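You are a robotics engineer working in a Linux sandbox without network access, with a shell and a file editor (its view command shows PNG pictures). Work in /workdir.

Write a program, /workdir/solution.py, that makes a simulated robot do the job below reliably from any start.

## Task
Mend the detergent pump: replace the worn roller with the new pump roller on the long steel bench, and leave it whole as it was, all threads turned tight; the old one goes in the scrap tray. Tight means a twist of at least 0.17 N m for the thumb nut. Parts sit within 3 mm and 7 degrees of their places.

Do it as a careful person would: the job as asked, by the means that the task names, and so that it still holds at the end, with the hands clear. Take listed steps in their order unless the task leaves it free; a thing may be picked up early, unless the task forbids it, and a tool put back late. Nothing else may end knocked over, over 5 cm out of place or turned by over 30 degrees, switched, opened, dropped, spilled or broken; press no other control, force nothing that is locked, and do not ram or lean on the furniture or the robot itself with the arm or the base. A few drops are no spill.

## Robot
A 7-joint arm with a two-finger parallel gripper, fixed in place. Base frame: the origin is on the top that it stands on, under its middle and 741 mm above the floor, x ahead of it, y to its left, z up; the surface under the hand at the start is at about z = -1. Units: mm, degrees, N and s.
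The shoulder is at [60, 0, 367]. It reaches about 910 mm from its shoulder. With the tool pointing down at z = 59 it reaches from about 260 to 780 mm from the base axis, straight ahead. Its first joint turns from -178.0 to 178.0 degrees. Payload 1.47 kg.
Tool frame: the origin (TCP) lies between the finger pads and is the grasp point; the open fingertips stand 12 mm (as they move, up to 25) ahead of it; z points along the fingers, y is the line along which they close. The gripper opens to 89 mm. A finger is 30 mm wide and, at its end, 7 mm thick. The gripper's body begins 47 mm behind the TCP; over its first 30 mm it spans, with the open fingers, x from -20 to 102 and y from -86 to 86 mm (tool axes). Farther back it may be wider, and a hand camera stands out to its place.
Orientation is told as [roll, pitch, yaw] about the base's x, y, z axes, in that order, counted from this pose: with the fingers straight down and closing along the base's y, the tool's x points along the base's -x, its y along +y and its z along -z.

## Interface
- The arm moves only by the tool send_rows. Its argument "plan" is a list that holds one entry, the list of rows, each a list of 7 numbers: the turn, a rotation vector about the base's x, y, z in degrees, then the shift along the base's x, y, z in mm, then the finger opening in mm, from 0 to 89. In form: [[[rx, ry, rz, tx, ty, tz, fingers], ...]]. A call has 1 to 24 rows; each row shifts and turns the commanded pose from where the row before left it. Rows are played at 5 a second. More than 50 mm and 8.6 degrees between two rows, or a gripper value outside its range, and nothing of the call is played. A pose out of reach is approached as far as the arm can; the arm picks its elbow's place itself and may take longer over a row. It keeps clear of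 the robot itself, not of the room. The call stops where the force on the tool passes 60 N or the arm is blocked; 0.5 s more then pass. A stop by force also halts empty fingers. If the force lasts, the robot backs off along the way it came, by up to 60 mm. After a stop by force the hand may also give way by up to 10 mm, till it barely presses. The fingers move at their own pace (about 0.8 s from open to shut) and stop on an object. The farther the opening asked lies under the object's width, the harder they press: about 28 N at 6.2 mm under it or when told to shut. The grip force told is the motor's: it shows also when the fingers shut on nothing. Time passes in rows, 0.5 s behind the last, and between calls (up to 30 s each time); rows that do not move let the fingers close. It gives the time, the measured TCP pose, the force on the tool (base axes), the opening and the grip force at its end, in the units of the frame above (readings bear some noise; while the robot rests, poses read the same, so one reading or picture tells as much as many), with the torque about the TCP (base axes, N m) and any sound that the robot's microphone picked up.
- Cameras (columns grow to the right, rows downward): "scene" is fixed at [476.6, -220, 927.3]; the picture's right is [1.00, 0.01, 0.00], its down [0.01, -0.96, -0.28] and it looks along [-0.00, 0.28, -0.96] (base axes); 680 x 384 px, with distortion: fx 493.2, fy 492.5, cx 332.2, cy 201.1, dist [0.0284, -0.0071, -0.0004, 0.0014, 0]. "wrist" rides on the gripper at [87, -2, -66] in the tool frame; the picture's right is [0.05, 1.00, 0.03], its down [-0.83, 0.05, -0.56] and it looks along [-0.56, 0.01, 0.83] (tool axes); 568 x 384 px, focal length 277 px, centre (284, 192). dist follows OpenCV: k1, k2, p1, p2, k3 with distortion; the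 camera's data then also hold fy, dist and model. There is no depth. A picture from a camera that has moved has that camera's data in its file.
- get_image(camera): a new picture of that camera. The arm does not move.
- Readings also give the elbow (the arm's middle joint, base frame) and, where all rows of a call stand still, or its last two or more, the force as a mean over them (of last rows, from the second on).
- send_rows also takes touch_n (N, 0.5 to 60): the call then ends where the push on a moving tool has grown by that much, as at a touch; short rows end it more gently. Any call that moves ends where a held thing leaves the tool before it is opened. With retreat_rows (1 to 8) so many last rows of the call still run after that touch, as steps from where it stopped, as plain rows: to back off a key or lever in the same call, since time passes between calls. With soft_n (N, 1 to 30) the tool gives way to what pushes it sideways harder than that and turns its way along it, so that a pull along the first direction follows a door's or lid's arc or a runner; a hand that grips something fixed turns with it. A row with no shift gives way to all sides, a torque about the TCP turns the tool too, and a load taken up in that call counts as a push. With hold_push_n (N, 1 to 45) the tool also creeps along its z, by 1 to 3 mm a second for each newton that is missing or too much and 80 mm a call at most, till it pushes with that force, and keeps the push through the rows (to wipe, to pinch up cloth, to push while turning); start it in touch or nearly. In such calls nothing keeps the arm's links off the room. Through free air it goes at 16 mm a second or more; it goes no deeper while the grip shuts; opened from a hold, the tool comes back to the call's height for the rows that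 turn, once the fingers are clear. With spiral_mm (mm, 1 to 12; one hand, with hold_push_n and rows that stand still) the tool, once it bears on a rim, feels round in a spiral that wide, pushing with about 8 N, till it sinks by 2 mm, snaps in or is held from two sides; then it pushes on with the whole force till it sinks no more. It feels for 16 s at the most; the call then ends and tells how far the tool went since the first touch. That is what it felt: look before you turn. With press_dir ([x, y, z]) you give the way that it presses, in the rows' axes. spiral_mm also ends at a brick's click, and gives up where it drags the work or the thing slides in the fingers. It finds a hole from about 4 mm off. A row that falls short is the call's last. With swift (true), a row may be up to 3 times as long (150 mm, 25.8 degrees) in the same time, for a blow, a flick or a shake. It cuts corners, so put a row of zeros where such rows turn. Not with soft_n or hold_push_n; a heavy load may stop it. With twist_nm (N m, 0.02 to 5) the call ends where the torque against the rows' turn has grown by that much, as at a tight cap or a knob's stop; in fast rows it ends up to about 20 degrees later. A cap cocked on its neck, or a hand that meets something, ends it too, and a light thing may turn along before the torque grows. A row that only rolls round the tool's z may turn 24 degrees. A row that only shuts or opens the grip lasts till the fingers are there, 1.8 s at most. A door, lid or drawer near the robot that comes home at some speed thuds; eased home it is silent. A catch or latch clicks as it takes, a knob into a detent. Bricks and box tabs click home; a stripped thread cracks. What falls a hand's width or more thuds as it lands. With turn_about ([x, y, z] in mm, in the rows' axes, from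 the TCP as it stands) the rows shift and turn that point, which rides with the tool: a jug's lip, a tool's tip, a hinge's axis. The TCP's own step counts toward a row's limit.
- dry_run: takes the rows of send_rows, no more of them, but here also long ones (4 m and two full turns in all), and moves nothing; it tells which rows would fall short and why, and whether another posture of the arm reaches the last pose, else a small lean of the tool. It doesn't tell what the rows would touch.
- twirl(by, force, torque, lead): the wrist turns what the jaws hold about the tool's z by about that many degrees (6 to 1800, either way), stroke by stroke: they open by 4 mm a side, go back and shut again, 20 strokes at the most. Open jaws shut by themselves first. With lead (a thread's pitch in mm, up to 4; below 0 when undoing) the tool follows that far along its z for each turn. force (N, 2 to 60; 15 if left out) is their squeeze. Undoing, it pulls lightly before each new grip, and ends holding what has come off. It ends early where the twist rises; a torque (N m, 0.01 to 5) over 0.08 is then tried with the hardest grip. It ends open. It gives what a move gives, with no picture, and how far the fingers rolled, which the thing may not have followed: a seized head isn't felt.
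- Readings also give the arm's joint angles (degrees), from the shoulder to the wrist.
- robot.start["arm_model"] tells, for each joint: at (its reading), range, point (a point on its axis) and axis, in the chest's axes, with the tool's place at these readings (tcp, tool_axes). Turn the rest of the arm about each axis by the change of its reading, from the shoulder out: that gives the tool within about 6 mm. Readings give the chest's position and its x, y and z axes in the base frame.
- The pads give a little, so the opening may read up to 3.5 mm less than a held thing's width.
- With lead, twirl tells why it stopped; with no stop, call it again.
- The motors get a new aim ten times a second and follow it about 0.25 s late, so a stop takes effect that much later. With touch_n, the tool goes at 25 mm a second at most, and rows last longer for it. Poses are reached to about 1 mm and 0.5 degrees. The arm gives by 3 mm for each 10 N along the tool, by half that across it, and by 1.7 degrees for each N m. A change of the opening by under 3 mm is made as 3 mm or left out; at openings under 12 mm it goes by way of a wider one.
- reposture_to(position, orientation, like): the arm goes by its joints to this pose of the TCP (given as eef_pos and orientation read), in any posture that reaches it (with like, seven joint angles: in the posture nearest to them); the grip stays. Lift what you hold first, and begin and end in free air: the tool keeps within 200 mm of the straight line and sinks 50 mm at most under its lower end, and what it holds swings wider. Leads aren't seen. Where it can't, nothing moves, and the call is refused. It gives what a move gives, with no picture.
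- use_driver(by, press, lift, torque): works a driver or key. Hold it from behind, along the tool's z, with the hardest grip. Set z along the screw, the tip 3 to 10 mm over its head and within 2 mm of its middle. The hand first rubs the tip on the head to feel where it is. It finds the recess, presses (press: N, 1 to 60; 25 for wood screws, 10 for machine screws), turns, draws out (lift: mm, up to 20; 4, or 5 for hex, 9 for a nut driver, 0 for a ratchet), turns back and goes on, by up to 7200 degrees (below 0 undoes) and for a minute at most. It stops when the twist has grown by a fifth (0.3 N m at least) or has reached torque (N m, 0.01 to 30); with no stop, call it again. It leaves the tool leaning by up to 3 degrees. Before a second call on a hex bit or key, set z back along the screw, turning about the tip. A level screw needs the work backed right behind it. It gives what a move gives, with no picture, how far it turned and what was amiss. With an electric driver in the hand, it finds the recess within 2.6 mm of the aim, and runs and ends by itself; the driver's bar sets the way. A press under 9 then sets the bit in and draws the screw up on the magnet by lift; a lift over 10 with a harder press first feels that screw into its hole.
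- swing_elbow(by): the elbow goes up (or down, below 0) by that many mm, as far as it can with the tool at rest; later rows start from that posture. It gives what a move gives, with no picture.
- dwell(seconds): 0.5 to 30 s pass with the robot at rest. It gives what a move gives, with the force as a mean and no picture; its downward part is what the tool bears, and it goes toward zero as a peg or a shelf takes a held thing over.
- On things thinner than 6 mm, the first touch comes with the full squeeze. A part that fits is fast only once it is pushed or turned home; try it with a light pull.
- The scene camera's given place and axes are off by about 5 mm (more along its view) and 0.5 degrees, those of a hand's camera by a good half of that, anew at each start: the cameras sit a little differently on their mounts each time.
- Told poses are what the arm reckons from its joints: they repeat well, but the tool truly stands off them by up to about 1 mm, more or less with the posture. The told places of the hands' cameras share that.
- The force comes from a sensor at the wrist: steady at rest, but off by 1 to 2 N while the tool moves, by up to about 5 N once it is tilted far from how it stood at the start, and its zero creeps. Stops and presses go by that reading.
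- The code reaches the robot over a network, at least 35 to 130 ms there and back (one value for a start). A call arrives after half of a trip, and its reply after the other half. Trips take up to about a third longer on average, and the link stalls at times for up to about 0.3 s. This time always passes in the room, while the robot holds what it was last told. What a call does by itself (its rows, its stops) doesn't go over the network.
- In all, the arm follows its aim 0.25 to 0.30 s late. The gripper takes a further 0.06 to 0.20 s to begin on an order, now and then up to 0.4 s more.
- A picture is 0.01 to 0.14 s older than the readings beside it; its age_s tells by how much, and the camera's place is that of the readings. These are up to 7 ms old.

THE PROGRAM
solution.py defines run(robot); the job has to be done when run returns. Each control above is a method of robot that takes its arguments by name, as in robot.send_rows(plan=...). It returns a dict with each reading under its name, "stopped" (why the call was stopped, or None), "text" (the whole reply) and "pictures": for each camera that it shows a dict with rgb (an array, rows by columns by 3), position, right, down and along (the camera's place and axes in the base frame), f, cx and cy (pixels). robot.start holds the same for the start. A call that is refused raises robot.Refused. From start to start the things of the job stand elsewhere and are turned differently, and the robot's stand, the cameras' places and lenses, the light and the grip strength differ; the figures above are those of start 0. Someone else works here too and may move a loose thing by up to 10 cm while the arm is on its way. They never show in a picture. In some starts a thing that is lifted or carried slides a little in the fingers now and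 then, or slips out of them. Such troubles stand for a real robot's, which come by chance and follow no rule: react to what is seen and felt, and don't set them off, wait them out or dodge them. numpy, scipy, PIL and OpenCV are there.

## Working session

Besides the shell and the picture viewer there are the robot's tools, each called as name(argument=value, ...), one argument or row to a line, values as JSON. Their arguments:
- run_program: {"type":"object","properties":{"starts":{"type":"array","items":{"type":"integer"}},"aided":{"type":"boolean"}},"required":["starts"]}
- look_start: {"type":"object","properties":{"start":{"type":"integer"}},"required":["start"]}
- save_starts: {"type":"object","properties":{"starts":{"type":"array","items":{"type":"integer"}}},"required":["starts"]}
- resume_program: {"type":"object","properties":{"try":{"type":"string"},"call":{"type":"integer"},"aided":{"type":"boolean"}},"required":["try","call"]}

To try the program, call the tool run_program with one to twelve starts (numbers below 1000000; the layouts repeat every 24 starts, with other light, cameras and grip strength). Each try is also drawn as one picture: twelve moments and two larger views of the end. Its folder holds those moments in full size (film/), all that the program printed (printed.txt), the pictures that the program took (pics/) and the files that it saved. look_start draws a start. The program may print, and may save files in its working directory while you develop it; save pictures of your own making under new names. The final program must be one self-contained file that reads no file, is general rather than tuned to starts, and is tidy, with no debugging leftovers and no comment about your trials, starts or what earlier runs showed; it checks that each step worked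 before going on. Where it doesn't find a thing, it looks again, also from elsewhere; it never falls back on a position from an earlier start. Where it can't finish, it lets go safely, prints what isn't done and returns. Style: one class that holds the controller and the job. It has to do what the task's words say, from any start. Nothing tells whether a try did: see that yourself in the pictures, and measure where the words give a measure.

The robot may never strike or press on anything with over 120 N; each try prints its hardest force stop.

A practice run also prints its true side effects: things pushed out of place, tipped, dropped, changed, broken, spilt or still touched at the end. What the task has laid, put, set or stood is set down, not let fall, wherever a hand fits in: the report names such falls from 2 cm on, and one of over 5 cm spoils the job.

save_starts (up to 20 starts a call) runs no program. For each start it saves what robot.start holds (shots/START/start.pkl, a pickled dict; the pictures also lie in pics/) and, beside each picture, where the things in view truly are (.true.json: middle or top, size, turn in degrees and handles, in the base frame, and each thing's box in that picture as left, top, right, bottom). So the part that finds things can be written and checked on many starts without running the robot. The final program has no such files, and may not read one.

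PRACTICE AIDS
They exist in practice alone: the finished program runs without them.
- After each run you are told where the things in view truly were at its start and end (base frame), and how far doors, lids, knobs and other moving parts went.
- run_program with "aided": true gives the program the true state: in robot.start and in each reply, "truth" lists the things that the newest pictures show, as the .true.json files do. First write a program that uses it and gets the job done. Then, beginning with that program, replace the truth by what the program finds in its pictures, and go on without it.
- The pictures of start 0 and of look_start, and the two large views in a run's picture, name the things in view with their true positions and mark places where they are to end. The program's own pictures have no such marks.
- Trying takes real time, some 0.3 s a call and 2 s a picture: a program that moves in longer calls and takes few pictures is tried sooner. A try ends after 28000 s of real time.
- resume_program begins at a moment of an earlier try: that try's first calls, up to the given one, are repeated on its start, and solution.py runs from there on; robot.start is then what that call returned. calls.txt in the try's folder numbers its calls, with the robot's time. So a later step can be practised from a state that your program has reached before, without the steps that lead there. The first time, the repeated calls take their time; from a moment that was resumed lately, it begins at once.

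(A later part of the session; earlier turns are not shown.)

```bash
cd /workdir && sed -n 560,1090p solution.py
```

```text
# ---------------------------------------------------------------- what stands on the bench

def edge_field(view):
    """For each pixel the doubled compass direction that its edge would have if it were level."""
    tones = cv2.GaussianBlur(np.log(view["rgb"] + 20), (0, 0), 0.8)
    gx, gy = cv2.Sobel(tones, -1, 1, 0, scale=1 / 8), cv2.Sobel(tones, -1, 0, 1, scale=1 / 8)
    strongest = np.hypot(gx, gy).argmax(2)[..., None]
    gx, gy = (np.take_along_axis(g, strongest, 2)[..., 0] for g in (gx, gy))
    x, y = np.moveaxis((np.dstack(np.indices(gx.shape)[::-1]) - view["centre"]) / view["focal"], 2, 0)
    normal = np.dstack([gx, gy, -gx * x - gy * y]) @ view["axes"]
    angle = 2 * np.arctan2(normal[..., 1], normal[..., 0])
    grain = np.percentile(np.hypot(gx, gy), 30)
    weight = ramp(np.hypot(gx, gy), 2 * grain, 3 * grain + 0.008)
    field = cv2.GaussianBlur(np.dstack([weight * np.cos(angle), weight * np.sin(angle)]), (0, 0), 0.8)
    seen = cv2.dilate(view["hidden"], np.ones((15, 15))) == 0
    return (np.dstack([field, np.ones(seen.shape)]) * seen[..., None]).astype(np.float32)


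def grid_to_picture(view, grid, height):
    lens = np.eye(3)
    lens[:2] = np.column_stack([np.diag(view["focal"]), view["centre"]])
    corner = grid[0, 0] + height * UP - view["eye"]
    return lens @ view["axes"] @ np.column_stack([grid[0, 1] - grid[0, 0], grid[1, 0] - grid[0, 0], corner])


def relief(views, grid):
    """Above each cell of the bench the highest edge on which the views agree; BARE for none."""
    def gathered(images, warps):
        return sum(cv2.warpPerspective(image, warp, grid.shape[:2], flags=cv2.INTER_LINEAR | cv2.WARP_INVERSE_MAP)
                   for image, warp in zip(images, warps))

    fields = [edge_field(view) for view in views]
    best = [np.zeros(field.shape[:2], np.float32) for field in fields]
    layers = []
    for level in np.arange(0.0, 295.0, 5.0):
        warps = [grid_to_picture(view, grid, level) for view in views]
        along, across, count = np.moveaxis(gathered(fields, warps), 2, 0)
        agreement = np.hypot(along, across) / (count + 1.5)
        layers.append((level, warps, agreement, count))
        for image, warp in zip(best, warps):
            np.maximum(image, cv2.warpPerspective(agreement, warp, image.shape[::-1]), out=image)
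    best = [cv2.dilate(image, np.ones((3, 3))) * field[..., 2] for image, field in zip(best, fields)]
    heights = np.full(grid.shape[:2], BARE)
    for level, warps, agreement, count in layers:
        hit = (agreement > 0.48) & (count > 3.5) & (agreement * count > 0.86 * gathered(best, warps))
        labels = ndimage.label(hit, np.ones((3, 3)))[0]
        heights[hit & (np.bincount(labels.ravel())[labels] >= 4)] = level
    for level in (45, 130):
        labels = ndimage.label(ndimage.binary_dilation(heights > level, iterations=2))[0] * (heights > level)
        heights[(labels > 0) & (np.bincount(labels.ravel())[labels] < 25)] = BARE
    return heights


class PumpRepair:
    """The arm's controller and the job."""

    def __init__(self, robot):
        self.robot = robot
        self.reading = robot.start
        self.aim, self.aim_axes = self.position, self.axes
        self.jaws = float(robot.start["opening"])
        self.fix, self.tare = np.zeros(6), np.zeros(3)
        self.origin, self.yaw, self.scale = None, 0.0, 1.0
        self.grid = self.relief = self.room = self.tray = self.held = None
        self.first_views = []
        self.offset, self.tilt, self.twist = np.zeros(3), 0.0, 0.0
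        self.nuts, self.cover, self.retainer = [make_nut(STUD_X), make_nut(-STUD_X)], make_cover(), make_retainer()
        self.worn, self.new = make_roller("worn roller", "brown"), make_roller("new roller", "white")
        self.new.where = "lost"
        self.parts = [self.cover, self.retainer, *self.nuts, self.worn, self.new]

    # ------------------------------------------------------------ readings and motion

    @property
    def position(self):
        return np.array(self.reading["eef_pos"], float)

    @property
    def axes(self):
        return Rot.from_euler("xyz", self.reading["orientation"], degrees=True).as_matrix() @ FINGERS_DOWN

    @property
    def heading(self):
        return bearing(self.aim_axes[:, 1]) + 90

    @property
    def lean(self):
        return float(np.degrees(np.arcsin(self.aim_axes[2, 0])))

    def easy_heading(self, place):
        """The heading at which the last joint would be in the middle of its range there."""
        return self.heading + self.reading["joint angles"][6] + wrap(azimuth(place) - azimuth(self.position))

    def turn_to(self, place, heading):
        """The turn to that heading which keeps the last joint within its range."""
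        easy = self.easy_heading(place)
        return easy + wrap(heading - easy) - self.heading

    def play(self, rows, **options):
        """Plays rows of (turn, shift, opening) and tells why they were stopped, if they were."""
        rows = np.array(rows, float)
        rows[:, :6] = np.diff(np.round(np.cumsum(rows[:, :6], 0), 1), axis=0, prepend=0)
        for part in np.array_split(rows, (len(rows) + 23) // 24):
            self.reading = self.robot.send_rows(plan=[part.tolist()], **options)
            self.jaws = float(part[-1, 6])
            travel = part[:, 3:6].sum(0)
            if self.reading["stopped"] or "hold_push_n" in options:
                if "touch_n" in options and not part[:, :3].any():
                    self.aim = self.aim + unit(travel) * (unit(travel) @ (self.position - self.aim))
                else:
                    self.aim, self.aim_axes = self.position, self.axes
                return self.reading["stopped"]
            self.aim = self.aim + travel
            for turn in part[:, :3]:
                self.aim_axes = rotation(turn) @ self.aim_axes
            if "touch_n" in options and np.linalg.norm(self.position - self.aim) > 12:
                self.aim, self.aim_axes = self.position, self.axes
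                raise RuntimeError("the arm did not get where it should")
        return None

    def rest(self, count=1, opening=None):
        return [[0, 0, 0, 0, 0, 0, self.jaws if opening is None else opening]] * count

    def line(self, shift, step):
        count = max(1, int(np.ceil(np.linalg.norm(shift) / step)))
        return [[0, 0, 0, *(np.asarray(shift) / count), self.jaws]] * count

    def roll(self, angle, rise=0.0, step=23.5):
        """Rows that roll the tool about its own axis, anticlockwise from above."""
        count = max(1, int(np.ceil(abs(angle) / step)))
        back = -self.aim_axes[:, 2]
        return [[*(back * angle / count), *(back * rise / count), self.jaws]] * count

    def go(self, place=None, heading=None, lean=None, step=35.0):
        """Moves through free air in a straight line, and once more if that ends off the mark."""
        place = self.aim if place is None else np.array(place, float)
        heading = self.heading if heading is None else heading
        goal = tool_axes(heading, self.lean if lean is None else lean)
        for _ in range(2):
            turn, shift = self.turn_to(place, heading), place - self.aim
            tip = Rot.from_matrix((rz(turn) @ self.aim_axes).T @ goal).as_rotvec(degrees=True)
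            count = 1 + int(max(np.linalg.norm(shift) / step, np.hypot(turn, np.linalg.norm(tip)) / 8.0))
            stages = [rz(turn * t) @ self.aim_axes @ rotation(tip * t) for t in np.linspace(0, 1, count + 1)]
            stopped = self.play([[*Rot.from_matrix(b @ a.T).as_rotvec(degrees=True), *(shift / count), self.jaws]
                                 for a, b in zip(stages, stages[1:])])
            if stopped:
                raise RuntimeError(f"a move was {stopped}")
            if np.linalg.norm(self.position - place) > 2.5:
                self.play(self.rest(2))
            if np.linalg.norm(self.position - place) <= 2.5:
                return
            self.aim, self.aim_axes = self.position, self.axes
        if np.linalg.norm(self.position - place) > 6:
            raise RuntimeError("the arm did not get where it should")

    def rise(self, height, stretch=10.0):
        """Goes straight up, drawing in and righting the tool as far as the reach calls for that."""
        above = np.array([*self.aim[:2], height])
        if height > self.aim[2] + 1:
            place = above if reaches(above, self.heading, self.lean, stretch) else within_reach(above)
            self.go(place, lean=self.lean if reaches(place, self.heading, self.lean, stretch) else 0.0)

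    def raise_elbow(self):
        """Brings the arm back into an upright plane if its elbow has swung aside and there is a way."""
        _, shoulder, swivel, elbow, _, wrist, roll = self.reading["joint angles"]
        if abs(swivel) > 40:
            with suppress(self.robot.Refused):
                self.reading = self.robot.reposture_to(
                    position=self.reading["eef_pos"], orientation=self.reading["orientation"],
                    like=[azimuth(self.position), shoulder, 0.0, elbow, 0.0, wrist, roll])
                self.aim, self.aim_axes = self.position, self.axes

    def fly(self, place, heading, height=HIGH):
        """Goes round the base above everything on the bench, as near to the place as is easy."""
        goal = within_reach(np.array([*place[:2], height]))
        self.rise(HIGH, 1.0)
        self.raise_elbow()
        start, swing = azimuth(self.aim), azimuth(goal) - azimuth(self.aim)
        radii = apart(self.aim, SHOULDER), apart(goal, SHOULDER)
        legs = int(abs(swing) // 35) + 1 + (abs(start) > WIDEST_SWING + 1)
        for leg in range(1, legs):
            radius = np.interp(leg, (0, legs), radii)
            self.go(SHOULDER + rz(start + swing * leg / legs) @ [radius, 0, height - SHOULDER[2]],
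                    self.heading + swing / legs, step=48.0)
        self.go(goal, heading, 0.0, step=48.0)

    def approach(self, point, target, heights, touch=6.0):
        """Brings a point of the tool down over a target in legs that each undo the last one's error."""
        for height in heights:
            shift = target + height * UP - (self.position + self.axes @ point)
            if self.play(self.line(shift, 5.0), touch_n=touch):
                raise RuntimeError("something is in the way")
        self.tare = self.reading["wrist_force"]

    def lower(self, depth, touch=3.0, step=1.2):
        """Goes down until something bears the tool; true if it does."""
        return bool(self.play(self.line(-depth * UP, step), touch_n=touch))

    def tug(self, height):
        """Pulls up lightly; true if something holds the tool back."""
        for _ in range(3):
            start = self.position[2]
            if not self.play(self.line(height * UP, 0.7), touch_n=3.0):
                break
            if self.position[2] < start + 0.5:
                return True
        return False

    def feel_in(self):
        """Presses down and feels round for a hole, then gives way to whatever force is left."""
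        self.play(self.rest(2), hold_push_n=6.0, spiral_mm=4.0, press_dir=[0, 0, -1])
        for _ in range(4):
            force = np.subtract(self.reading["wrist_force"], self.tare)
            if np.linalg.norm(force) > 2.5:
                self.play(self.line(0.5 * force, 3.0))
                self.aim = self.position

    def look(self):
        self.play(self.rest())
        reply = self.robot.get_image(camera="wrist")
        fingers = self.position + finger_blocks(self.reading["opening"]) @ self.axes.T
        return hide(make_view(reply["pictures"]["wrist"], self.fix), fingers)

    def overview(self):
        return make_view(self.robot.get_image(camera="scene")["pictures"]["scene"])

    # ------------------------------------------------------------ the pump

    def on_pump(self, point):
        return self.origin + self.scale * rz(self.yaw) @ np.asarray(point, float)

    def pump_models(self):
        """Outlines of the pump and of the parts that show on it now."""
        models = [base_outline]
        models += [moved(nut_outline, nut.seat + nut.proud * UP) for nut in self.nuts if nut.where == "pump"]
        if self.cover.where == "pump":
            return models + [moved(knob_outline, self.cover.seat)]
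        if self.retainer.where == "pump":
            return models + [posts_outline, moved(retainer_outline, self.retainer.seat)]
        seats = [pin_place(angle, ROLLER_TOP) for angle in PIN_ANGLES]
        return models + [posts_outline] + [moved(roller_outline, seat) for seat in seats
                                           if "pump" in (self.worn.where, self.new.where)
                                           or apart(seat, self.worn.seat) > 1]

    def fit_pump(self, view, spans=(6, 4, 2, 2)):
        """Fits the pump near where it was: how well the picture bears it out, its origin, yaw and size."""
        def scene(x):
            return [(view, np.vstack([placed(model, view, x[:3], rz(x[3]), x[4]) for model in models]))]

        if self.held:
            view = hide(view, [np.vstack([rim(self.held_top() - drop * UP, self.held.radius + 1, LIGHT, 0)[:, :3]
                                          for drop in (0, min(self.held.height, ROLLER_HEIGHT))])])
        models, known = self.pump_models(), self.room is not None
        spread = [10, 10, 0.01, 5, 1e-4] if known else [10, 10, 5, 5, 0.03]
        x, (share,) = fit(scene, [*self.origin, self.yaw, self.scale], spread, spans)
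        return share, x[:3], x[3], x[4]

    def follow_pump(self, view):
        share, *pose = max(self.fit_pump(view), self.fit_pump(view, (20, 14, 8, 4, 2, 2)), key=lambda found: found[0])
        if share > 0.45:
            self.origin, self.yaw, self.scale = pose
        return share > 0.45

    def calibrate(self, views, spans, knob_top=None):
        """Fits the closed pump's place and size and the hand camera's mounting error."""
        def scene(x):
            models = [base_outline, moved(knob_outline, self.cover.seat),
                      *(moved(nut_outline, nut.seat + proud * UP) for nut, proud in zip(self.nuts, x[5:7]))]
            return [(view, placed(model, view, x[:3] - x[4] * KNOB_TOP * UP, rz(x[3]), x[4]))
                    for view in (corrected(v, x[7:]) for v in views) for model in models]

        guess = np.array([*self.on_pump(KNOB_TOP * UP), self.yaw, self.scale, 0.7, 0.7, *self.fix])
        prior = np.array([*guess[:2], BENCH_GUESS + KNOB_TOP, self.yaw, 1.0, 0.7, 0.7, *np.zeros(6)])
        spread = np.array([10, 10, 6, 5, 0.03, 0.8, 0.8, 2, 2, 4, 0.3, 0.3, 0.3])
        if knob_top is not None:
            guess[7:10] += views[0]["axes"] @ UP * (knob_top - guess[2])
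            guess[2], prior[2], spread[2] = knob_top, knob_top, 0.01
        x, shares = fit(scene, guess, spread, spans, prior)
        if np.mean(shares) < 0.57:
            raise RuntimeError("the pictures of the pump do not agree")
        self.origin, self.yaw, self.scale, self.fix = x[:3] - x[4] * KNOB_TOP * UP, x[3], x[4], x[7:]
        self.nuts[0].proud, self.nuts[1].proud = x[5:7]

    def spot_pump(self, place):
        """Looks at a place from above; true if the pump is there."""
        self.fly(place, azimuth(place))
        view, before, trials = self.look(), (self.origin, self.yaw), []
        for _, origin, yaw in pump_candidates(view, self.aim, 330)[:2]:
            for flip in (0, 180):
                self.origin = origin if before[0] is None else np.append(origin[:2], before[0][2])
                self.yaw = yaw + flip
                trials.append(self.fit_pump(view, (10, 8, 5, 3, 2)))
        self.origin, self.yaw = before
        share, *pose = max(trials, key=lambda trial: trial[0], default=(0,))
        if share > 0.5:
            self.origin, self.yaw, self.scale = pose
        return share > 0.5

    def find_pump(self):
        for swing in (0, 40, 80, -40, -80):
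            places = [origin for _, origin, _ in pump_candidates(self.overview(), (0, 0), 800)[:2]]
            if any(self.spot_pump(place) for place in places + [rz(swing) @ [600, 0, 0]]):
                return
        raise RuntimeError("the pump was not found")

    def survey(self):
        """Measures the pump from all sides and by touch, and maps what stands around it."""
        self.jaws, self.room = 89.0, None
        self.find_pump()
        far, near, middle = [], [], self.on_pump([0, -60, 0])
        for turn, distance in ((-20, 0), (-70, 20), (-135, 40), (-130, 170), (-95, 160), (-55, 170), (-15, 150),
                               (25, 160), (65, 150), (105, 130), (135, 150), (125, -20), (70, -20)):
            heading = azimuth(middle) + turn
            self.fly(middle + rz(heading) @ [distance, 0, 0], heading, SURVEY_HEIGHT)
            far.append(self.look())
        self.calibrate(far[::2], (24, 16, 12, 8, 6, 4, 2))
        self.map_bench(far)
        above = self.on_pump((NUT_TOP + 45) * UP)
        for heading in np.linspace(*self.free_arc(above), 4)[::-1]:
            self.travel(above, heading)
            near.append(self.look())
        self.calibrate(near + far[::4], (6, 4, 2))
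        self.jaws = 0.0
        self.go(self.on_pump(KNOB_TOP * UP) + 42 * UP, self.yaw)
        if not self.lower(34, 2.5, 1.5):
            raise RuntimeError("the cover's knob was not felt where it was seen")
        knob_top = self.position[2] - fingertip(0)
        self.rise(self.aim[2] + 30)
        self.calibrate(near + far[::4], (3, 2, 2), knob_top)
        far = [corrected(view, self.fix) for view in far]
        self.see_tray(far, self.origin)
        self.see_part(self.new, far, self.origin, 330)
        self.first_views = far
        self.share_bench()

    # ------------------------------------------------------------ room to move

    def pump_cells(self, margin):
        x, y, _ = np.moveaxis((self.grid - self.origin) @ rz(self.yaw) / self.scale, 2, 0)
        return (np.abs(x) < BASE_HIGH[0] + margin) & (y < BASE_HIGH[1] + margin) & (y > BASE_LOW[1] - 2 * margin)

    def floor_under(self, place):
        """The height over the bench at which a small thing would come to rest there."""
        x, y, _ = (place - self.origin) @ rz(self.yaw) / self.scale
        if self.cover.where == "pump" and np.hypot(x, y) < COVER_RADIUS:
            return (KNOB_TOP - KNOB_HEIGHT) * self.scale
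        if abs(x) < BASE_HIGH[0] and BASE_LOW[1] < y < BASE_HIGH[1]:
            return BASE_HIGH[2] * self.scale
        if self.tray is not None and np.all(np.abs((place - self.tray[0]) @ rz(self.tray[1]))[:2] < TRAY_HALF):
            return TRAY_FLOOR
        return 0.0

    def cells_near(self, place, radius):
        return np.linalg.norm(self.grid[..., :2] - place[:2], axis=2) < radius

    def map_bench(self, views):
        self.grid = ground_grid(self.origin, 420, CELL, self.origin[2])
        self.relief = relief([corrected(view, self.fix) for view in views], self.grid)
        self.relief[self.pump_cells(12)] = BARE
        self.chart()

    def chart(self, without=()):
        """Works out, for each level, how far each cell is from whatever reaches that high."""
        heights = self.relief.copy()

        def stamp(cells, height):
            heights[cells] = np.maximum(heights[cells], height)

        stamp(self.pump_cells(0), BASE_HIGH[2] * self.scale)
        for x in (NOZZLE_X, -NOZZLE_X):
            stamp(self.cells_near(self.on_pump([x, NOZZLE_Y, 0]), NOZZLE_RADIUS), NOZZLE_TOP)
        for x, radius, top in ((0, COVER_RADIUS, KNOB_TOP - KNOB_HEIGHT), (0, KNOB_RADIUS, KNOB_TOP),
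                               (STUD_X, NUT_RADIUS, NUT_TOP), (-STUD_X, NUT_RADIUS, NUT_TOP)):
            if self.cover.where != "pump":
                top = STUD_TOP if x else HUB_TOP
            stamp(self.cells_near(self.on_pump([x, 0, 0]), radius * self.scale), top * self.scale)
        if self.tray is not None:
            across = np.abs((self.grid - self.tray[0]) @ rz(self.tray[1]))[..., :2]
            heights[np.all(across - 10 < TRAY_HALF, 2) & (heights < 80) & ~self.pump_cells(0)] = BARE
            stamp(np.all(across < TRAY_HALF, 2) & np.any(across + 5 > TRAY_HALF, 2), TRAY_HEIGHT)
        for part in self.parts:
            if (part.where == "bench" or part.spot is not None) and not any(part is other for other in without):
                place, yaw = (part.top, part.yaw) if part.where == "bench" else part.spot
                for x, y, radius in part.discs:
                    stamp(self.cells_near(place + rz(yaw) @ [x, y, 0], radius), place[2] - self.origin[2])
        self.room = []
        for level in LEVELS:
            taken = ndimage.binary_fill_holes(heights >= level) if level > 45 else heights >= level
            taken[0, 0] = True
            self.room.append(CELL * (ndimage.distance_transform_edt(~taken) - ndimage.distance_transform_edt(taken)))
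        self.room = np.minimum.accumulate(np.array(self.room)[::-1])[::-1]

    def room_at(self, points):
        """How far each point is, sideways, from whatever reaches up to it."""
        level = np.clip((points[..., 2] - self.origin[2] - 4 - LEVELS[0]) // 10, 0, len(LEVELS) - 1).astype(int)
        cell = np.clip(np.round((points[..., :2] - self.grid[0, 0, :2]) / CELL), 0, len(self.grid) - 1).astype(int)
        return self.room[level, cell[..., 1], cell[..., 0]]

    def clearance(self, places, heading, lean=0.0, load=None, opening=None):
        """The room left round the hand, the wrist and a carried part, for each place of the TCP."""
        places, axes = np.atleast_2d(places), tool_axes(heading, lean)
        discs = hand_discs(opening or max(self.jaws, self.reading["opening"]))
        sag = np.interp(lean, (LEAN_BACK, min(LEANS), max(LEANS), LEAN_OUT), (0.4, 0.0, 0.0, 0.6))
        discs[:, :3] = discs[:, :3] @ axes.T - sag * np.outer(discs[:, 3], UP)
        load = self.held if load is None else load
        if load:
            yaw = heading + (self.twist if load is self.held else 0)
            foot = axes @ self.grip_point(load) - load.height * self.scale * UP
            discs = np.vstack([discs, [(*(foot + rz(yaw) @ [x, y, 0]), r) for x, y, r in load.discs]])
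        inward = unit((SHOULDER - places) * [1, 1, 0])[:, None]
        wrist = (wrist_places(places, heading, lean) - places)[:, None] + inward * [[-6], [84]] - np.outer([52, 17], UP)
        points = places[:, None] + np.concatenate([np.tile(discs[:, :3], (len(places), 1, 1)), wrist], 1)
        return np.min(self.room_at(points) - [*discs[:, 3], 58, 58], 1)

    def best_pose(self, tops, point, liked, costs=0.0, shunned=(), leans=LEANS, turns=range(-180, 180, 10),
                  least=-np.inf, **hand):
        """The roomiest way to bring a point of the tool to one of these places: room, place, heading, lean.

        The tool leans no more than it has to for its reach, or to get by something.
        """
        tops, poses = np.atleast_2d(tops), []
        easy = np.array([self.easy_heading(top) for top in tops])
        for heading in liked + np.array(turns):
            enough = np.full(len(tops), 35.0)
            for lean in leans:
                places = tops - tool_axes(heading, lean) @ point
                room = np.minimum(self.clearance(places, heading, lean, **hand), enough)
                usable = (np.abs(wrap(heading - easy)) < WRIST_RANGE) & reaches(places, heading, lean) & (room > least)
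                if usable.any():
                    merit = np.minimum(room, 12) + 0.3 * room - costs - 1e3 * ~usable
                    merit -= 0.03 * abs(wrap(heading - liked)) + 0.25 * abs(lean)
                    merit -= sum(12 for other in shunned if abs(wrap(heading - other, 180)) < 25)
                    best = merit.argmax()
                    poses.append((merit[best], room[best], tops[best], heading, lean))
                    enough[usable] = 2.0
        if not poses:
            raise RuntimeError("the hand cannot get to a place")
        _, *pose = max(poses, key=lambda pose: pose[0])
        return pose

    def free_arc(self, place):
        """The widest range of headings through which the hand can turn there."""
        headings = self.easy_heading(place) + np.arange(-129, 130, 6)
        room = np.array([self.clearance(place + 35 * UP, heading)[0] for heading in headings])
        runs = ndimage.label(room >= min(12, np.percentile(room, 50)))[0]
        arc = headings[runs == np.bincount(runs)[1:].argmax() + 1]
        return arc[0], arc[-1]

    def travel(self, place, heading, lean=0.0):
        """Goes to a pose by the lowest way that is clear: up, across and down, by feel where it is tight."""
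        place = np.array(place, float)
        if abs(self.reading["joint angles"][2]) > 50 and abs(self.lean) < 5:
            self.fly(self.aim, self.heading)
        turn, tip, stages = self.turn_to(place, heading), lean - self.lean, np.linspace(0, 1, 25)
        for height in np.arange(max(self.aim[2], place[2]), HIGH + 80, 8.0):
            way = [np.append(self.aim[:2] + t * (place - self.aim)[:2], height) for t in stages]
            if height > HIGH or all(self.clearance(point, self.heading + t * turn, self.lean + t * tip) > 8
                                    for point, t in zip(way, stages)):
                break
        self.rise(height)
        self.go(way[-1] if reaches(way[-1], heading, lean, 10) else within_reach(way[-1]), heading, lean)
        if np.linalg.norm(place - self.aim) < 1:
            return
        if self.clearance(place, heading, lean)[0] > 3:
            self.go(place)
        elif self.play(self.line(place - self.aim, 5.0), touch_n=8.0):
            raise RuntimeError("something is in the way")

    def free_spots(self, part):
        """Places on the bench for a part's top, and their costs: near the pump and away from other parts is best."""
        self.chart([part])
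        tops = ground_grid(self.origin, 240, 8.0, self.origin[2] + part.height * self.scale).reshape(-1, 3)
        tops = tops[[apart(top, self.origin) < 240 and apart(within_reach(top), top) < 0.1 for top in tops]]
        costs = 0.1 * np.linalg.norm((tops - self.origin)[:, :2], axis=1)
        for other in self.parts:
            if other.where == "bench":
                gap = np.linalg.norm((tops - other.top)[:, :2], axis=1) - max(*part.discs[:, 2], *other.discs[:, 2])
                costs += 0.3 * np.maximum(60 - gap, 0)
        return tops, costs

    def reserve(self, part):
        """Picks a free spot of the bench where a part can wait, and tells the room there."""
        tops, costs = self.free_spots(part)
        tilt, twist = (self.tilt, self.twist) if part is self.held else (0.0, 0.0)
        room, top, heading, _ = self.best_pose(tops, self.grip_point(part), self.yaw - twist * bool(part.period), costs,
                                               leans=[tilt], load=part, opening=self.gape(part))
        part.spot = top, heading + twist
        return room

    def clear_spots(self):
        for part in self.parts:
            part.spot = None
        self.chart()

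    def share_bench(self):
        """Reserves spots for all that comes off the pump: small parts first, unless that leaves too little room."""
        parts = [part for part in (*self.nuts, self.retainer, self.cover) if part.where == "pump"]
        for order in (parts, parts[::-1]):
            self.clear_spots()
            if min(self.reserve(part) for part in order) > 8:
                break
        self.chart()

    # ------------------------------------------------------------ finding loose things

    def see_tray(self, views, centre):
        """Searches the pictures for the scrap tray, at a place and round it."""
        def scene(x):
            top = np.append(x[:2], self.origin[2] + TRAY_HEIGHT)
            return [(view, placed(tray_outline, view, top, rz(x[2]), x[3])) for view in views[::-3]]

        places = [*colour_spots(views, "red", np.append(centre[:2], self.origin[2] + 20), 330, 42)[:3], centre]
        fits = [fit(scene, [*place[:2], yaw, 1], [8, 8, 15, 0.02], (20, 14, 9, 6, 3, 2))
                for place in places for yaw in range(0, 180, 30)]
        x, shares = max(fits, key=lambda found: np.mean(found[1]) - 4 * abs(found[0][3] - 1))
        if agreed(shares) <= 0.6:
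            return False
        self.tray = np.append(x[:2], self.origin[2] + TRAY_FLOOR), x[2]
        self.chart()
        return True

    def fit_part(self, part, views, top, spans):
        """Fits a part near a place: how well the pictures bear it out, its top and its yaw."""
        def scene(x):
            return [(view, placed(part.outline, view, x[:3], rz(x[3]), self.scale)) for view in views]

        spread = [5, 5, 1e-3, max(part.period / 40, 1e-3)]
        turns = part.period * np.arange(-0.5, 0.5, 1 / 24) if part.period else [0]
        x, shares = max((fit(scene, [*top, part.yaw + turn], spread, spans) for turn in turns),
                        key=lambda found: sum(found[1]))
        return agreed(shares), x[:3], x[3]
```

```bash
cd /workdir && sed -n 1090,1640p solution.py
```

```text
        return agreed(shares), x[:3], x[3]

    def occupied(self, part, place):
        """Whether some other part is known to be there."""
        tops = [other.top if other.where == "bench" else self.on_pump(other.seat) for other in self.parts
                if other is not part and (other.where == "bench" or other.where == "pump" and other.seat is not None)]
        pins = [pin_place(angle, ROLLER_TOP) for angle in PIN_ANGLES]
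        tops += [self.on_pump(pin) for pin in pins if part.seat is None or apart(pin, part.seat) > 1]
        return any(np.linalg.norm(top - place) < 12 for top in tops)

    def match_part(self, part, views, foot):
        """The pose of the part that best explains what is seen over a place: share, top, yaw and that pose.

        What looks like a toppled part but showed there before the work began is something else.
        """
        found = [(*self.fit_part(pose, views, foot + pose.height * self.scale * UP, (5, 3, 2)), pose)
                 for pose in (part, *part.falls)]
        share, top, _, pose = best = max(found, key=lambda trial: trial[0])
        if pose is not part and share > SEEN and self.first_views:
            if self.fit_part(pose, self.first_views, top, (3, 2))[0] > 0.35:
                return found[0]
        return best

    def see_part(self, part, views, centre, half):
        """Searches the pictures for a part that stands or lies on the bench or on the pump."""
        best = (0.0,)
        for level in (0.0, BASE_HIGH[2], KNOB_TOP - KNOB_HEIGHT)[:3 if part.falls else 1]:
            middle = np.append(centre[:2], self.origin[2] + (level + part.height) * self.scale)
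            for spot in colour_spots(views, part.colour, middle, half, part.radius)[:12]:
                floor = self.floor_under(spot)
                if best[0] < 0.8 and abs(floor - level) < 10 and not self.occupied(part, spot):
                    trial = self.match_part(part, views, np.append(spot[:2], self.origin[2] + floor))
                    best = max(best, trial, key=lambda found: found[0])
        if best[0] < SEEN:
            return False
        self.note_seen(part, *best[1:])
        self.relief[self.cells_near(part.top, part.radius + 12) & (self.relief < 60)] = BARE
        self.chart()
        return True

    @staticmethod
    def note_seen(part, top, yaw, pose):
        part.where, part.top, part.yaw, part.fall = "bench" if pose is part else "toppled", top, yaw, pose

    def search(self, seen, centre, name):
        """Looks round a place from above, from ever more sides, until seen(views) holds."""
        views = []
        for turn, distance in ((0, -30), (70, 0), (-70, 0), (-130, 120), (-50, 150), (50, 150), (130, 120)):
            heading = azimuth(centre) + turn
            self.fly(centre + rz(heading) @ [distance, 0, 0], heading)
            views.append(self.look())
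            if (len(views) > 1 and seen(views[-2:])) or (len(views) > 2 and seen(views[-4:])):
                return
        raise RuntimeError(f"the {name} was not found")

    def on_seat(self, part):
        """Looks whether a part is on its seat."""
        view = self.over_seat(part)
        home = self.on_pump(part.seat + part.proud * UP)
        share, top, yaw = self.fit_part(part, [view], home, (5, 3, 2))
        askew = wrap(yaw - self.yaw, part.period) if part.period else 0.0
        return share > 0.5 and apart(top, home) < 2.5 and abs(askew) <= 5

    def locate(self, part):
        """Finds a part that is lost, on its seat if it was last near it, and stands it up if it has toppled."""
        for _ in range(6):
            if part.where == "toppled":
                self.turn_up(part)
            if part.where != "lost":
                return
            centre, part.top = self.origin if part.top is None else part.top, None
            if apart(centre, self.on_pump(part.seat)) < 12 and self.on_seat(part):
                part.where = "pump"
            else:
                self.search(lambda views: self.see_part(part, views, centre, 280), centre, part.name)
        raise RuntimeError(f"the {part.name} could not be stood up")

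    def find_worn_seat(self):
        """Tells the worn roller from the white ones by its colour."""
        for heading in (0, -50, 50):
            self.travel(self.on_pump(rz(heading) @ [-35, 0, NUT_TOP + 35]), self.yaw + heading)
            view = self.look()
            if not self.follow_pump(view):
                self.find_pump()
                continue
            seats = [pin_place(angle, ROLLER_TOP) for angle in PIN_ANGLES]
            rings = [rim(self.on_pump(seat), 6.8, LIGHT, 0)[:, :3] for seat in seats]
            blues = np.array([np.median(sample(view["rgb"], project(view, ring))[:, 2]) for ring in rings])
            if blues.min() < 0.6 * np.median(blues):
                self.worn.seat = self.new.seat = seats[blues.argmin()]
                return
        raise RuntimeError("no roller looks worn")

    # ------------------------------------------------------------ taking a part

    def grip_point(self, part):
        """Where a gripped part's top lies in the tool frame."""
        return np.array([part.aside, 0.0, fingertip(2 * part.radius) - part.depth * self.scale])

    def gape(self, part):
        return 2 * part.radius * self.scale + 11

    def holds(self, part, leeway=4.0):
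        return abs(self.reading["opening"] - 2 * part.radius * self.scale) < leeway

    def held_top(self):
        return self.position + self.axes @ self.offset

    def grip(self, part, leeway=4.0):
        self.play(self.rest(1, 0.0))
        if not self.holds(part, leeway):
            part.where = "lost"
            self.play(self.rest(1, self.gape(part)))
            raise RuntimeError(f"the fingers did not close on the {part.name}")

    def over_seat(self, part, heading=None):
        """Hovers over a part's seat, clear of the studs, and looks where the pump is."""
        hang = part.height * self.scale + self.offset[2] + 18 if self.held else 37
        for _ in range(2):
            above = self.on_pump([*part.seat[:2], max(STUD_TOP, part.seat[2] + part.proud)]) + hang * UP
            self.travel(above, self.yaw if heading is None else heading, self.tilt if self.held else 0.0)
            view = self.look()
            if self.follow_pump(view):
                return view
            self.find_pump()
            self.chart()
        raise RuntimeError("the pump could not be made out")

    def plan_grasp(self, part):
        """The heading and lean at which to take a part off the bench; the cover is moved if it is in the way."""
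        def pose(aside, *without):
            part.aside = aside
            self.chart([part, *without])
            return self.best_pose(part.top, self.grip_point(part), part.yaw if part.period else self.yaw,
                                  shunned=part.tried, opening=self.gape(part))

        room = pose(0)[0]
        if room < 0 and self.cover.where == "bench" and pose(0, self.cover)[0] > room + 3:
            self.take(self.cover)
            self.park(self.cover)
        room, _, *grasp = pose(0)
        if room < (2 if part.tried else -6):
            room, _, *grasp = pose(max(ASIDES, key=lambda aside: min(pose(aside)[0], 3) - 0.3 * abs(aside)))
        if room < -15:
            raise RuntimeError(f"the hand cannot get to the {part.name}")
        return grasp

    def over_part(self, part):
        """Hovers over a part on the bench, turned so that the hand has room; true if it stands there."""
        heading, lean = self.plan_grasp(part)
        part.tried.append(heading)
        self.jaws = self.gape(part) + 16
        hovers = part.top - tool_axes(heading, lean) @ self.grip_point(part) + np.outer(np.arange(26, 110, 8), UP)
        self.travel(hovers[np.minimum(self.clearance(hovers, heading, lean), 4).argmax()], heading, lean)
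        view, poses = self.look(), [part] + [fall for fall in part.falls if fall.tip == 180]
        share, *seen = max(((*self.fit_part(pose, [view], part.top, (9, 5, 3, 2)), pose) for pose in poses),
                           key=lambda found: found[0])
        part.where = "lost"
        if share > 0.5:
            self.note_seen(part, *seen)
        return part.where == "bench"

    def close_in(self, part):
        """Brings the open fingers round a part."""
        for _ in range(3):
            self.locate(part)
            if part.where == "pump":
                self.jaws = self.gape(part) + 16
                self.over_seat(part)
                part.top, part.yaw = self.on_pump(part.seat + part.proud * UP), self.yaw
            elif not self.over_part(part):
                continue
            self.play(self.rest(1, self.gape(part)))
            self.approach(self.grip_point(part), part.top, (17, 5, 0))
            return
        raise RuntimeError(f"the {part.name} could not be made out")

    def note_grip(self, part):
        self.held, part.where, part.proud, part.spot, part.tried = part, "hand", 0.0, None, []
        self.offset = self.axes.T @ (part.top - self.position) * [1, 0, 1]
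        self.tilt, self.twist = self.lean, part.yaw - self.heading
        self.chart()
        self.check_grip(self.look())

    def check_grip(self, view):
        """Sees how the held part sits in the fingers, where it may have slid; true if that is clear."""
        def scene(x):
            axes = self.axes @ tool_axes(0, x[3]).T @ rz(x[4])
            return [(view, placed(self.held.outline, view, self.position + self.axes @ x[:3], axes, self.scale))]

        if not self.holds(self.held):
            raise RuntimeError(f"the {self.held.name} is no longer held")
        guess = np.array([*self.offset, self.tilt, self.twist])
        spread = np.array([2, 1, 1e-3, 1e-3, 3 if self.held.period else 1e-3])
        x, (share,) = fit(scene, guess, spread, (5, 3, 2))
        slid, (other,) = max((fit(scene, guess + [0, 0, drop, tilt, 0], spread + [2, 0, 4, 6, 0], (10, 6, 3, 2))
                              for drop in (0, 3, 6, 9, -3) for tilt in (0, -8, 8, -18, 18)), key=lambda found: found[1])
        shifted = share <= 0.5 or slid[2] > guess[2] + 0.8 or np.abs(slid - guess)[3:].max() > 4
        if shifted and other > share + (0.02 if abs(x[0] - guess[0]) > 1.5 else 0.15):
            x, share = slid, other
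        if share > 0.5:
            self.offset, self.tilt, self.twist = x[:3], x[3], x[4]
        return share > 0.5

    def take(self, part):
        self.close_in(part)
        self.grip(part)
        lift = part.entry + 5 if part.where == "pump" else 10
        self.note_grip(part)
        if self.play(self.line(lift * UP, 2.5), touch_n=30.0):
            raise RuntimeError(f"the {part.name} did not come up")

    # ------------------------------------------------------------ standing a toppled part up

    def plan_pinch(self, part, middle):
        """The heading and lean for a toppled part: leaning back over its top, else square to it, else askew."""
        period = part.fall.period or 30
        makeshifts = product((4, 1, -3, -8), (min(period, 90), 10), ASIDES, (*LEANS, LEAN_BACK))
        for least, step, aside, lean in (*product([1], [period], [0], part.fall.leans), *makeshifts):
            part.aside, self.jaws = aside * (abs(lean) <= 20), self.gape(part) + 5 * (step == 10)
            with suppress(RuntimeError):
                return self.best_pose(middle, pinch_point(lean, part.aside), part.yaw, leans=[lean],
                                      turns=range(0, 360, step), least=least)[2:]
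        raise RuntimeError(f"the hand cannot get to the toppled {part.name}")

    def plan_release(self, part, point):
        """Where to put a pinched part: turned towards upright, or else so that the next grip can do that."""
        (spots, costs), outward = self.free_spots(part), azimuth(self.origin)
        costs = 0.3 * (costs - np.minimum(self.room_at(spots + 10 * UP), 80))
        period, hand = part.fall.period or 30, {"least": 5, "opening": self.gape(part)}
        flip = 90 * round(wrap(part.yaw - self.heading, period) / 90)
        if not flip and self.lean < max(part.fall.leans) + 1:
            for lean, turns in product((LEAN_OUT, LEAN_OUT - 10), (range(-60, 61, 10), range(-110, 111, 5))):
                with suppress(RuntimeError):
                    return self.best_pose(spots, point, outward, costs, leans=[lean], turns=turns, **hand)
        for margin, lean, turn in product((20, 4), part.fall.leans, (0, 30, -30, 60, -60, 90, -90, 120, -120)):
            later = outward + turn
            places = spots - 10 * UP - tool_axes(later, lean) @ pinch_point(lean)
            apt = reaches(places, later, lean, -10) & (self.clearance(places, later, lean) > margin)
            if apt.any():
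                with suppress(RuntimeError):
                    return self.best_pose(spots[apt], point, later - flip, costs[apt], leans=[self.lean],
                                          turns=range(0, 360, period), **hand)
        raise RuntimeError(f"there is no room to stand the {part.name} up")

    def pinch(self, part):
        """Picks a toppled part up, with the fingertips just off the floor; tells where it is in the tool frame."""
        part.where = "lost"
        self.clear_spots()
        middle = part.top + (10 - part.fall.height * self.scale) * UP
        heading, lean = self.plan_pinch(part, middle)
        point = pinch_point(lean, part.aside)
        self.travel(middle + 42 * UP - tool_axes(heading, lean) @ point, heading, lean)
        self.approach(point, middle, (24, 8))
        self.lower(14)
        self.play(self.line(1.5 * UP, 2.0))
        self.grip(part, 9.0)
        self.rise(self.aim[2] + 45)
        return point

    def turn_up(self, part):
        """Turns a toppled part towards upright by leaning the hand out, or first moves it where that can be done."""
        point = self.pinch(part)
        _, top, heading, lean = self.plan_release(part, point)
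        self.travel(top + 42 * UP - tool_axes(heading, lean) @ point, heading, lean)
        if not (self.lower(34, step=4.6) or self.lower(28)):
            raise RuntimeError(f"the {part.name} found nothing to stand on")
        part.top = top
        self.play(self.line(1.5 * UP, 2.0) + self.rest(3, self.gape(part)))
        self.go(self.aim + 45 * UP, step=12.0)
        self.travel(self.aim, heading)

    # ------------------------------------------------------------ putting a part

    def height_over(self, top):
        """How high over that place the held part's top is."""
        if self.held_top()[2] > top[2] + 1.0 or not self.holds(self.held):
            self.check_grip(self.look())
        return self.held_top()[2] - top[2]

    def note_release(self, where):
        part, self.held = self.held, None
        part.where, part.top, part.yaw = where, self.held_top(), self.heading + self.twist
        part.spot, part.aside = None, 0.0
        self.play(self.rest(1, self.gape(part)))
        self.chart()

    def let_go(self, where):
        self.note_release(where)
        self.go(self.aim + 32 * UP, step=12.0)

    def set_down(self, top, heading, lean):
        """Lowers the held part until it bears on something; tells how high over that place its top is then."""
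        self.travel(top + 42 * UP - tool_axes(heading, lean) @ self.offset, heading, lean)
        if not (self.lower(32, step=4.6) or self.lower(22)):
            raise RuntimeError(f"the {self.held.name} found nothing to stand on")
        return self.height_over(top)

    def park(self, part):
        self.reserve(part)
        top, yaw = part.spot
        if self.set_down(top, yaw - self.twist, self.tilt) > 3.5 and self.check_grip(self.look()):
            if abs(self.tilt - self.lean) < 3:
                self.relief[self.cells_near(top, 20)] = 30
            raise RuntimeError(f"the {part.name} did not come to stand")
        self.let_go("bench")

    def look_at_tray(self):
        """Looks into the scrap tray, after finding it anew if it is not where it was."""
        for _ in range(4):
            if self.tray is None:
                self.search(lambda views: self.see_tray(views, self.origin), self.origin, "scrap tray")
            middle = self.tray[0]
            place, sideways = within_reach(middle + 200 * UP), (-110, -90, -70, 70, 90, 110)
            self.travel(place, self.best_pose(place, 0 * UP, azimuth(middle), leans=[0], turns=sideways)[2])
            view = self.look()
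            if not self.see_tray([view], middle):
                self.tray = None
            elif apart(self.tray[0], middle) < 12:
                return view
        raise RuntimeError("the scrap tray could not be made out")

    def in_tray(self, part):
        view = self.look_at_tray()
        return bool(colour_spots([view], part.colour, self.tray[0] + 15 * UP, 36, part.radius))

    def offer(self, part):
        """Lowers the held part over its seat, the way round it was, until it bears on something."""
        home, entry = self.on_pump(part.seat), part.entry * self.scale

        def ease(heading):
            strain = abs(wrap(heading - self.easy_heading(home))) > WRIST_RANGE
            return min(self.clearance(home + 70 * UP, heading, self.tilt, load=False)[0], 8) - 100 * strain

        turns = np.arange(0, 360, part.period) - self.twist if part.period else (0, -30, 30, -60, 60)
        if not self.check_grip(self.over_seat(part, max((self.yaw + turn for turn in turns), key=ease))):
            raise RuntimeError(f"the {part.name} could not be made out in the fingers")
        askew = wrap(bearing(self.axes[:, 1]) + 90 + self.twist - self.yaw, part.period) if part.period else 0.0
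        self.go(heading=self.heading - askew, lean=self.tilt)
        self.approach(self.offset, self.on_pump(part.seat), (entry + 14, entry + 8, entry + 5))
        self.lower(entry + 10)

    def feel_top(self, part):
        """Touches a part on the pump with shut fingers; true if it is down on its seat."""
        self.play(self.rest(1, 0.0))
        top = self.on_pump(part.seat)
        self.go(top + (fingertip(0) + part.entry + 6) * UP, lean=0.0)
        self.lower(part.entry + 12)
        height = self.position[2] - fingertip(0) - top[2]
        self.go(self.aim + 25 * UP, step=12.0)
        return -3.5 < height < 1.2

    # ------------------------------------------------------------ the thumb nuts

    def follow_nut(self, nut):
        """Shifts the pump's place so that the gripped nut lies midway between the fingers."""
        across = self.axes[:, 1] * [1, 1, 0]
        self.origin = self.origin + across * (across @ (self.position - self.on_pump(nut.seat)))

    def regrip(self, nut, heading):
        """Opens, swings back to that heading and grips the nut again, true to its stud."""
        def miss():
            return self.on_pump(nut.seat) + nut.proud * UP - self.position - self.axes @ self.grip_point(nut)

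        if self.holds(nut):
            self.follow_nut(nut)
        self.jaws = self.gape(nut) - 2
        if self.play(self.rest() + self.roll(self.turn_to(self.aim, heading), (miss() + self.position - self.aim)[2])):
            raise RuntimeError("the hand could not swing back")
        if np.linalg.norm(miss()) > 0.8:
            self.go(self.aim + 0.8 * miss(), lean=0.0)
        self.grip(nut)
        self.follow_nut(nut)

    def unscrew(self, nut):
        """Turns a nut until a light pull takes it off. The first stroke presses the pump down to hold it."""
        self.close_in(nut)
        low, high = self.free_arc(self.aim)
        for stroke in range(int(360 * (THREAD / PITCH + 5) / (high - low))):
            self.regrip(nut, low)
            rise = min(PITCH * (high - low) / 360, THREAD + 0.8 - nut.proud)
            rows = self.roll(high - low, rise) if stroke else (
                self.line(-PRESS * UP, 2.0) + self.roll(40, step=8.0) + self.roll(high - low - 40, PRESS + rise))
            if self.play(rows):
                raise RuntimeError("a thumb nut does not turn")
            nut.proud += rise
            if nut.proud > THREAD - 2.0 and not self.tug(7):
                nut.top = self.position + self.axes @ self.grip_point(nut)
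                self.note_grip(nut)
                return
        raise RuntimeError("a thumb nut does not come off")

    def start_thread(self, nut):
        """Sets the held nut on its stud and turns it until its thread holds it against a light pull."""
        if abs(self.tilt) > 3 or nut.aside:
            self.park(nut)
            self.take(nut)
        self.offer(nut)
        for attempt in range(3):
            if attempt == 2:
                self.feel_in()
            self.play(self.roll(-40, -0.6, 20.0))
            if self.tug(4):
                self.follow_nut(nut)
                nut.proud = THREAD - 0.5
                self.let_go("pump")
                return
            self.play(self.roll(40))
            self.lower(16)
        raise RuntimeError("a thumb nut did not catch its thread")

    def tighten(self, nut, heading):
        """Turns a nut on slowly, pressing the pump down; true once it resists with the twist TIGHT."""
        self.regrip(nut, heading)
        self.play(self.line(-PRESS * UP, 2.0) + self.rest(2))
        twists = [0.0]
        while len(twists) < 16 and np.mean(twists[-2:]) < TIGHT:
            self.play(self.roll(-3.0, step=1.5))
            twists.append(self.reading["ft_torque"][2])
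        self.play(self.line(PRESS * UP, 4.0))
        return np.mean(twists[-2:]) >= TIGHT

    def run_down(self, nut):
        """Turns a nut down its thread, slowly where its seat is near, and tightens it."""
        self.close_in(nut)
        low, high = self.free_arc(self.aim)
        for stroke in range(int(360 * (THREAD / PITCH + 5) / (high - low))):
            self.regrip(nut, high)
            feed = min(PITCH * (high - low) / 360, nut.proud)
            nut.proud -= feed
            press, step = (PRESS, 11.0) if nut.proud < 1.1 else (0.7, 23.5)
            self.play(self.line(-press * UP, 2.0))
            if self.play(self.roll(low - high, -feed, step), twist_nm=0.08):
                if self.tighten(nut, (high + low) / 2 + 25):
                    self.play(self.rest(1, self.gape(nut)))
                    self.go(self.aim + 25 * UP, step=12.0)
                    return
        raise RuntimeError("a thumb nut does not get tight")

    # ------------------------------------------------------------ the job's steps

    def set_aside(self, part):
        self.locate(part)
        if part.where != "bench":
            if part.spot is None:
                self.share_bench()
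            (self.unscrew if part.where == "pump" and part.name == "thumb nut" else self.take)(part)
            self.park(part)

    def scrap(self, part):
        if part.where not in ("lost", "tray") or not self.in_tray(part):
            self.take(part)
            self.look_at_tray()
            tops = ground_grid(self.tray[0], 7, 7, self.tray[0][2] + part.height * self.scale).reshape(-1, 3)
            if self.set_down(*self.best_pose(tops, self.offset, azimuth(tops[0]), opening=self.gape(part))[1:]) > 12:
                raise RuntimeError(f"the {part.name} did not get down into the tray")
            self.let_go("lost")
            if not self.in_tray(part):
                raise RuntimeError(f"the {part.name} does not show in the tray")
        part.where = "tray"

    def refit(self, part):
        self.take(part)
        self.offer(part)
        home = self.on_pump(part.seat)
        if self.height_over(home) > 1.5:
            self.lower(part.entry + 10, touch=7.0)
        if self.height_over(home) > 1.5:
            self.feel_in()
            if self.height_over(home) > 2.5:
                raise RuntimeError(f"the {part.name} did not go into its place")
            self.origin = self.origin + (self.held_top() - home) * [1, 1, 0]
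        self.let_go("pump")
        if not self.on_seat(part) or (part.period and not self.feel_top(part)):
            raise RuntimeError(f"the {part.name} is not in its place")

    def fasten(self, nut):
        self.locate(nut)
        if nut.where != "pump":
            self.take(nut)
            self.start_thread(nut)
        self.run_down(nut)
        if not self.feel_top(nut):
            raise RuntimeError("a thumb nut is not down on the cover")
        nut.proud = 0.0

    def recover(self):
        """Gets the hand empty and clear after a mishap, and notes a part that has left it."""
        self.play(self.rest(2))
        part = self.held
        if part and not self.holds(part):
            self.note_release("lost")
        elif not part and not self.jaws and self.reading["opening"] > 5:
            self.lower(self.aim[2], step=4.6)
            self.play(self.rest(1, min(self.reading["opening"] + 10, 89)))
        caught = self.aim[2] < 200 and self.play(self.line(35 * UP, 2.5), touch_n=5.0)
        if caught and self.held and self.holds(part):
            part.proud = min(self.held_top()[2] - self.on_pump(part.seat)[2], part.entry)
            self.let_go("pump")
        if self.held:
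            self.park(part)

    def persist(self, step, *parts):
        """Does a step, starting it afresh after each mishap; tells the last one if it never works."""
        trouble = None
        for _ in range(TRIES):
            try:
                if trouble:
                    self.recover()
                step(*parts)
                return None
            except (RuntimeError, self.robot.Refused) as mishap:
                trouble = str(mishap)
        return trouble

    def withdraw(self):
        """Takes the hand up and away, after setting down whatever it still holds."""
        if self.held:
            self.lower(self.aim[2], step=4.6)
            self.let_go("lost")
        self.fly(self.aim, self.heading)

    def run(self):
        first, second = self.nuts
        steps = [("find the pump", self.survey),
                 ("take off the first thumb nut", self.set_aside, first),
                 ("take off the second thumb nut", self.set_aside, second),
                 ("take off the cover", self.set_aside, self.cover),
                 ("take off the retainer", self.set_aside, self.retainer),
                 ("find the worn roller", self.find_worn_seat),
                 ("put the worn roller in the scrap tray", self.scrap, self.worn),
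                 ("fit the new roller", self.refit, self.new),
                 ("refit the retainer", self.refit, self.retainer),
                 ("refit the cover", self.refit, self.cover),
                 ("fasten the second thumb nut", self.fasten, second),
                 ("fasten the first thumb nut", self.fasten, first)]
        for done, (_, *step) in enumerate(steps):
            trouble = self.persist(*step)
            if trouble:
                print(f"Stopped, as {trouble}. Not done: {', '.join(left[0] for left in steps[done:])}.")
                self.persist(self.recover)
                break
        trouble = self.persist(self.withdraw)
        if trouble:
            print(f"The hand is not clear, as {trouble}.")


def run(robot):
    PumpRepair(robot).run()
```

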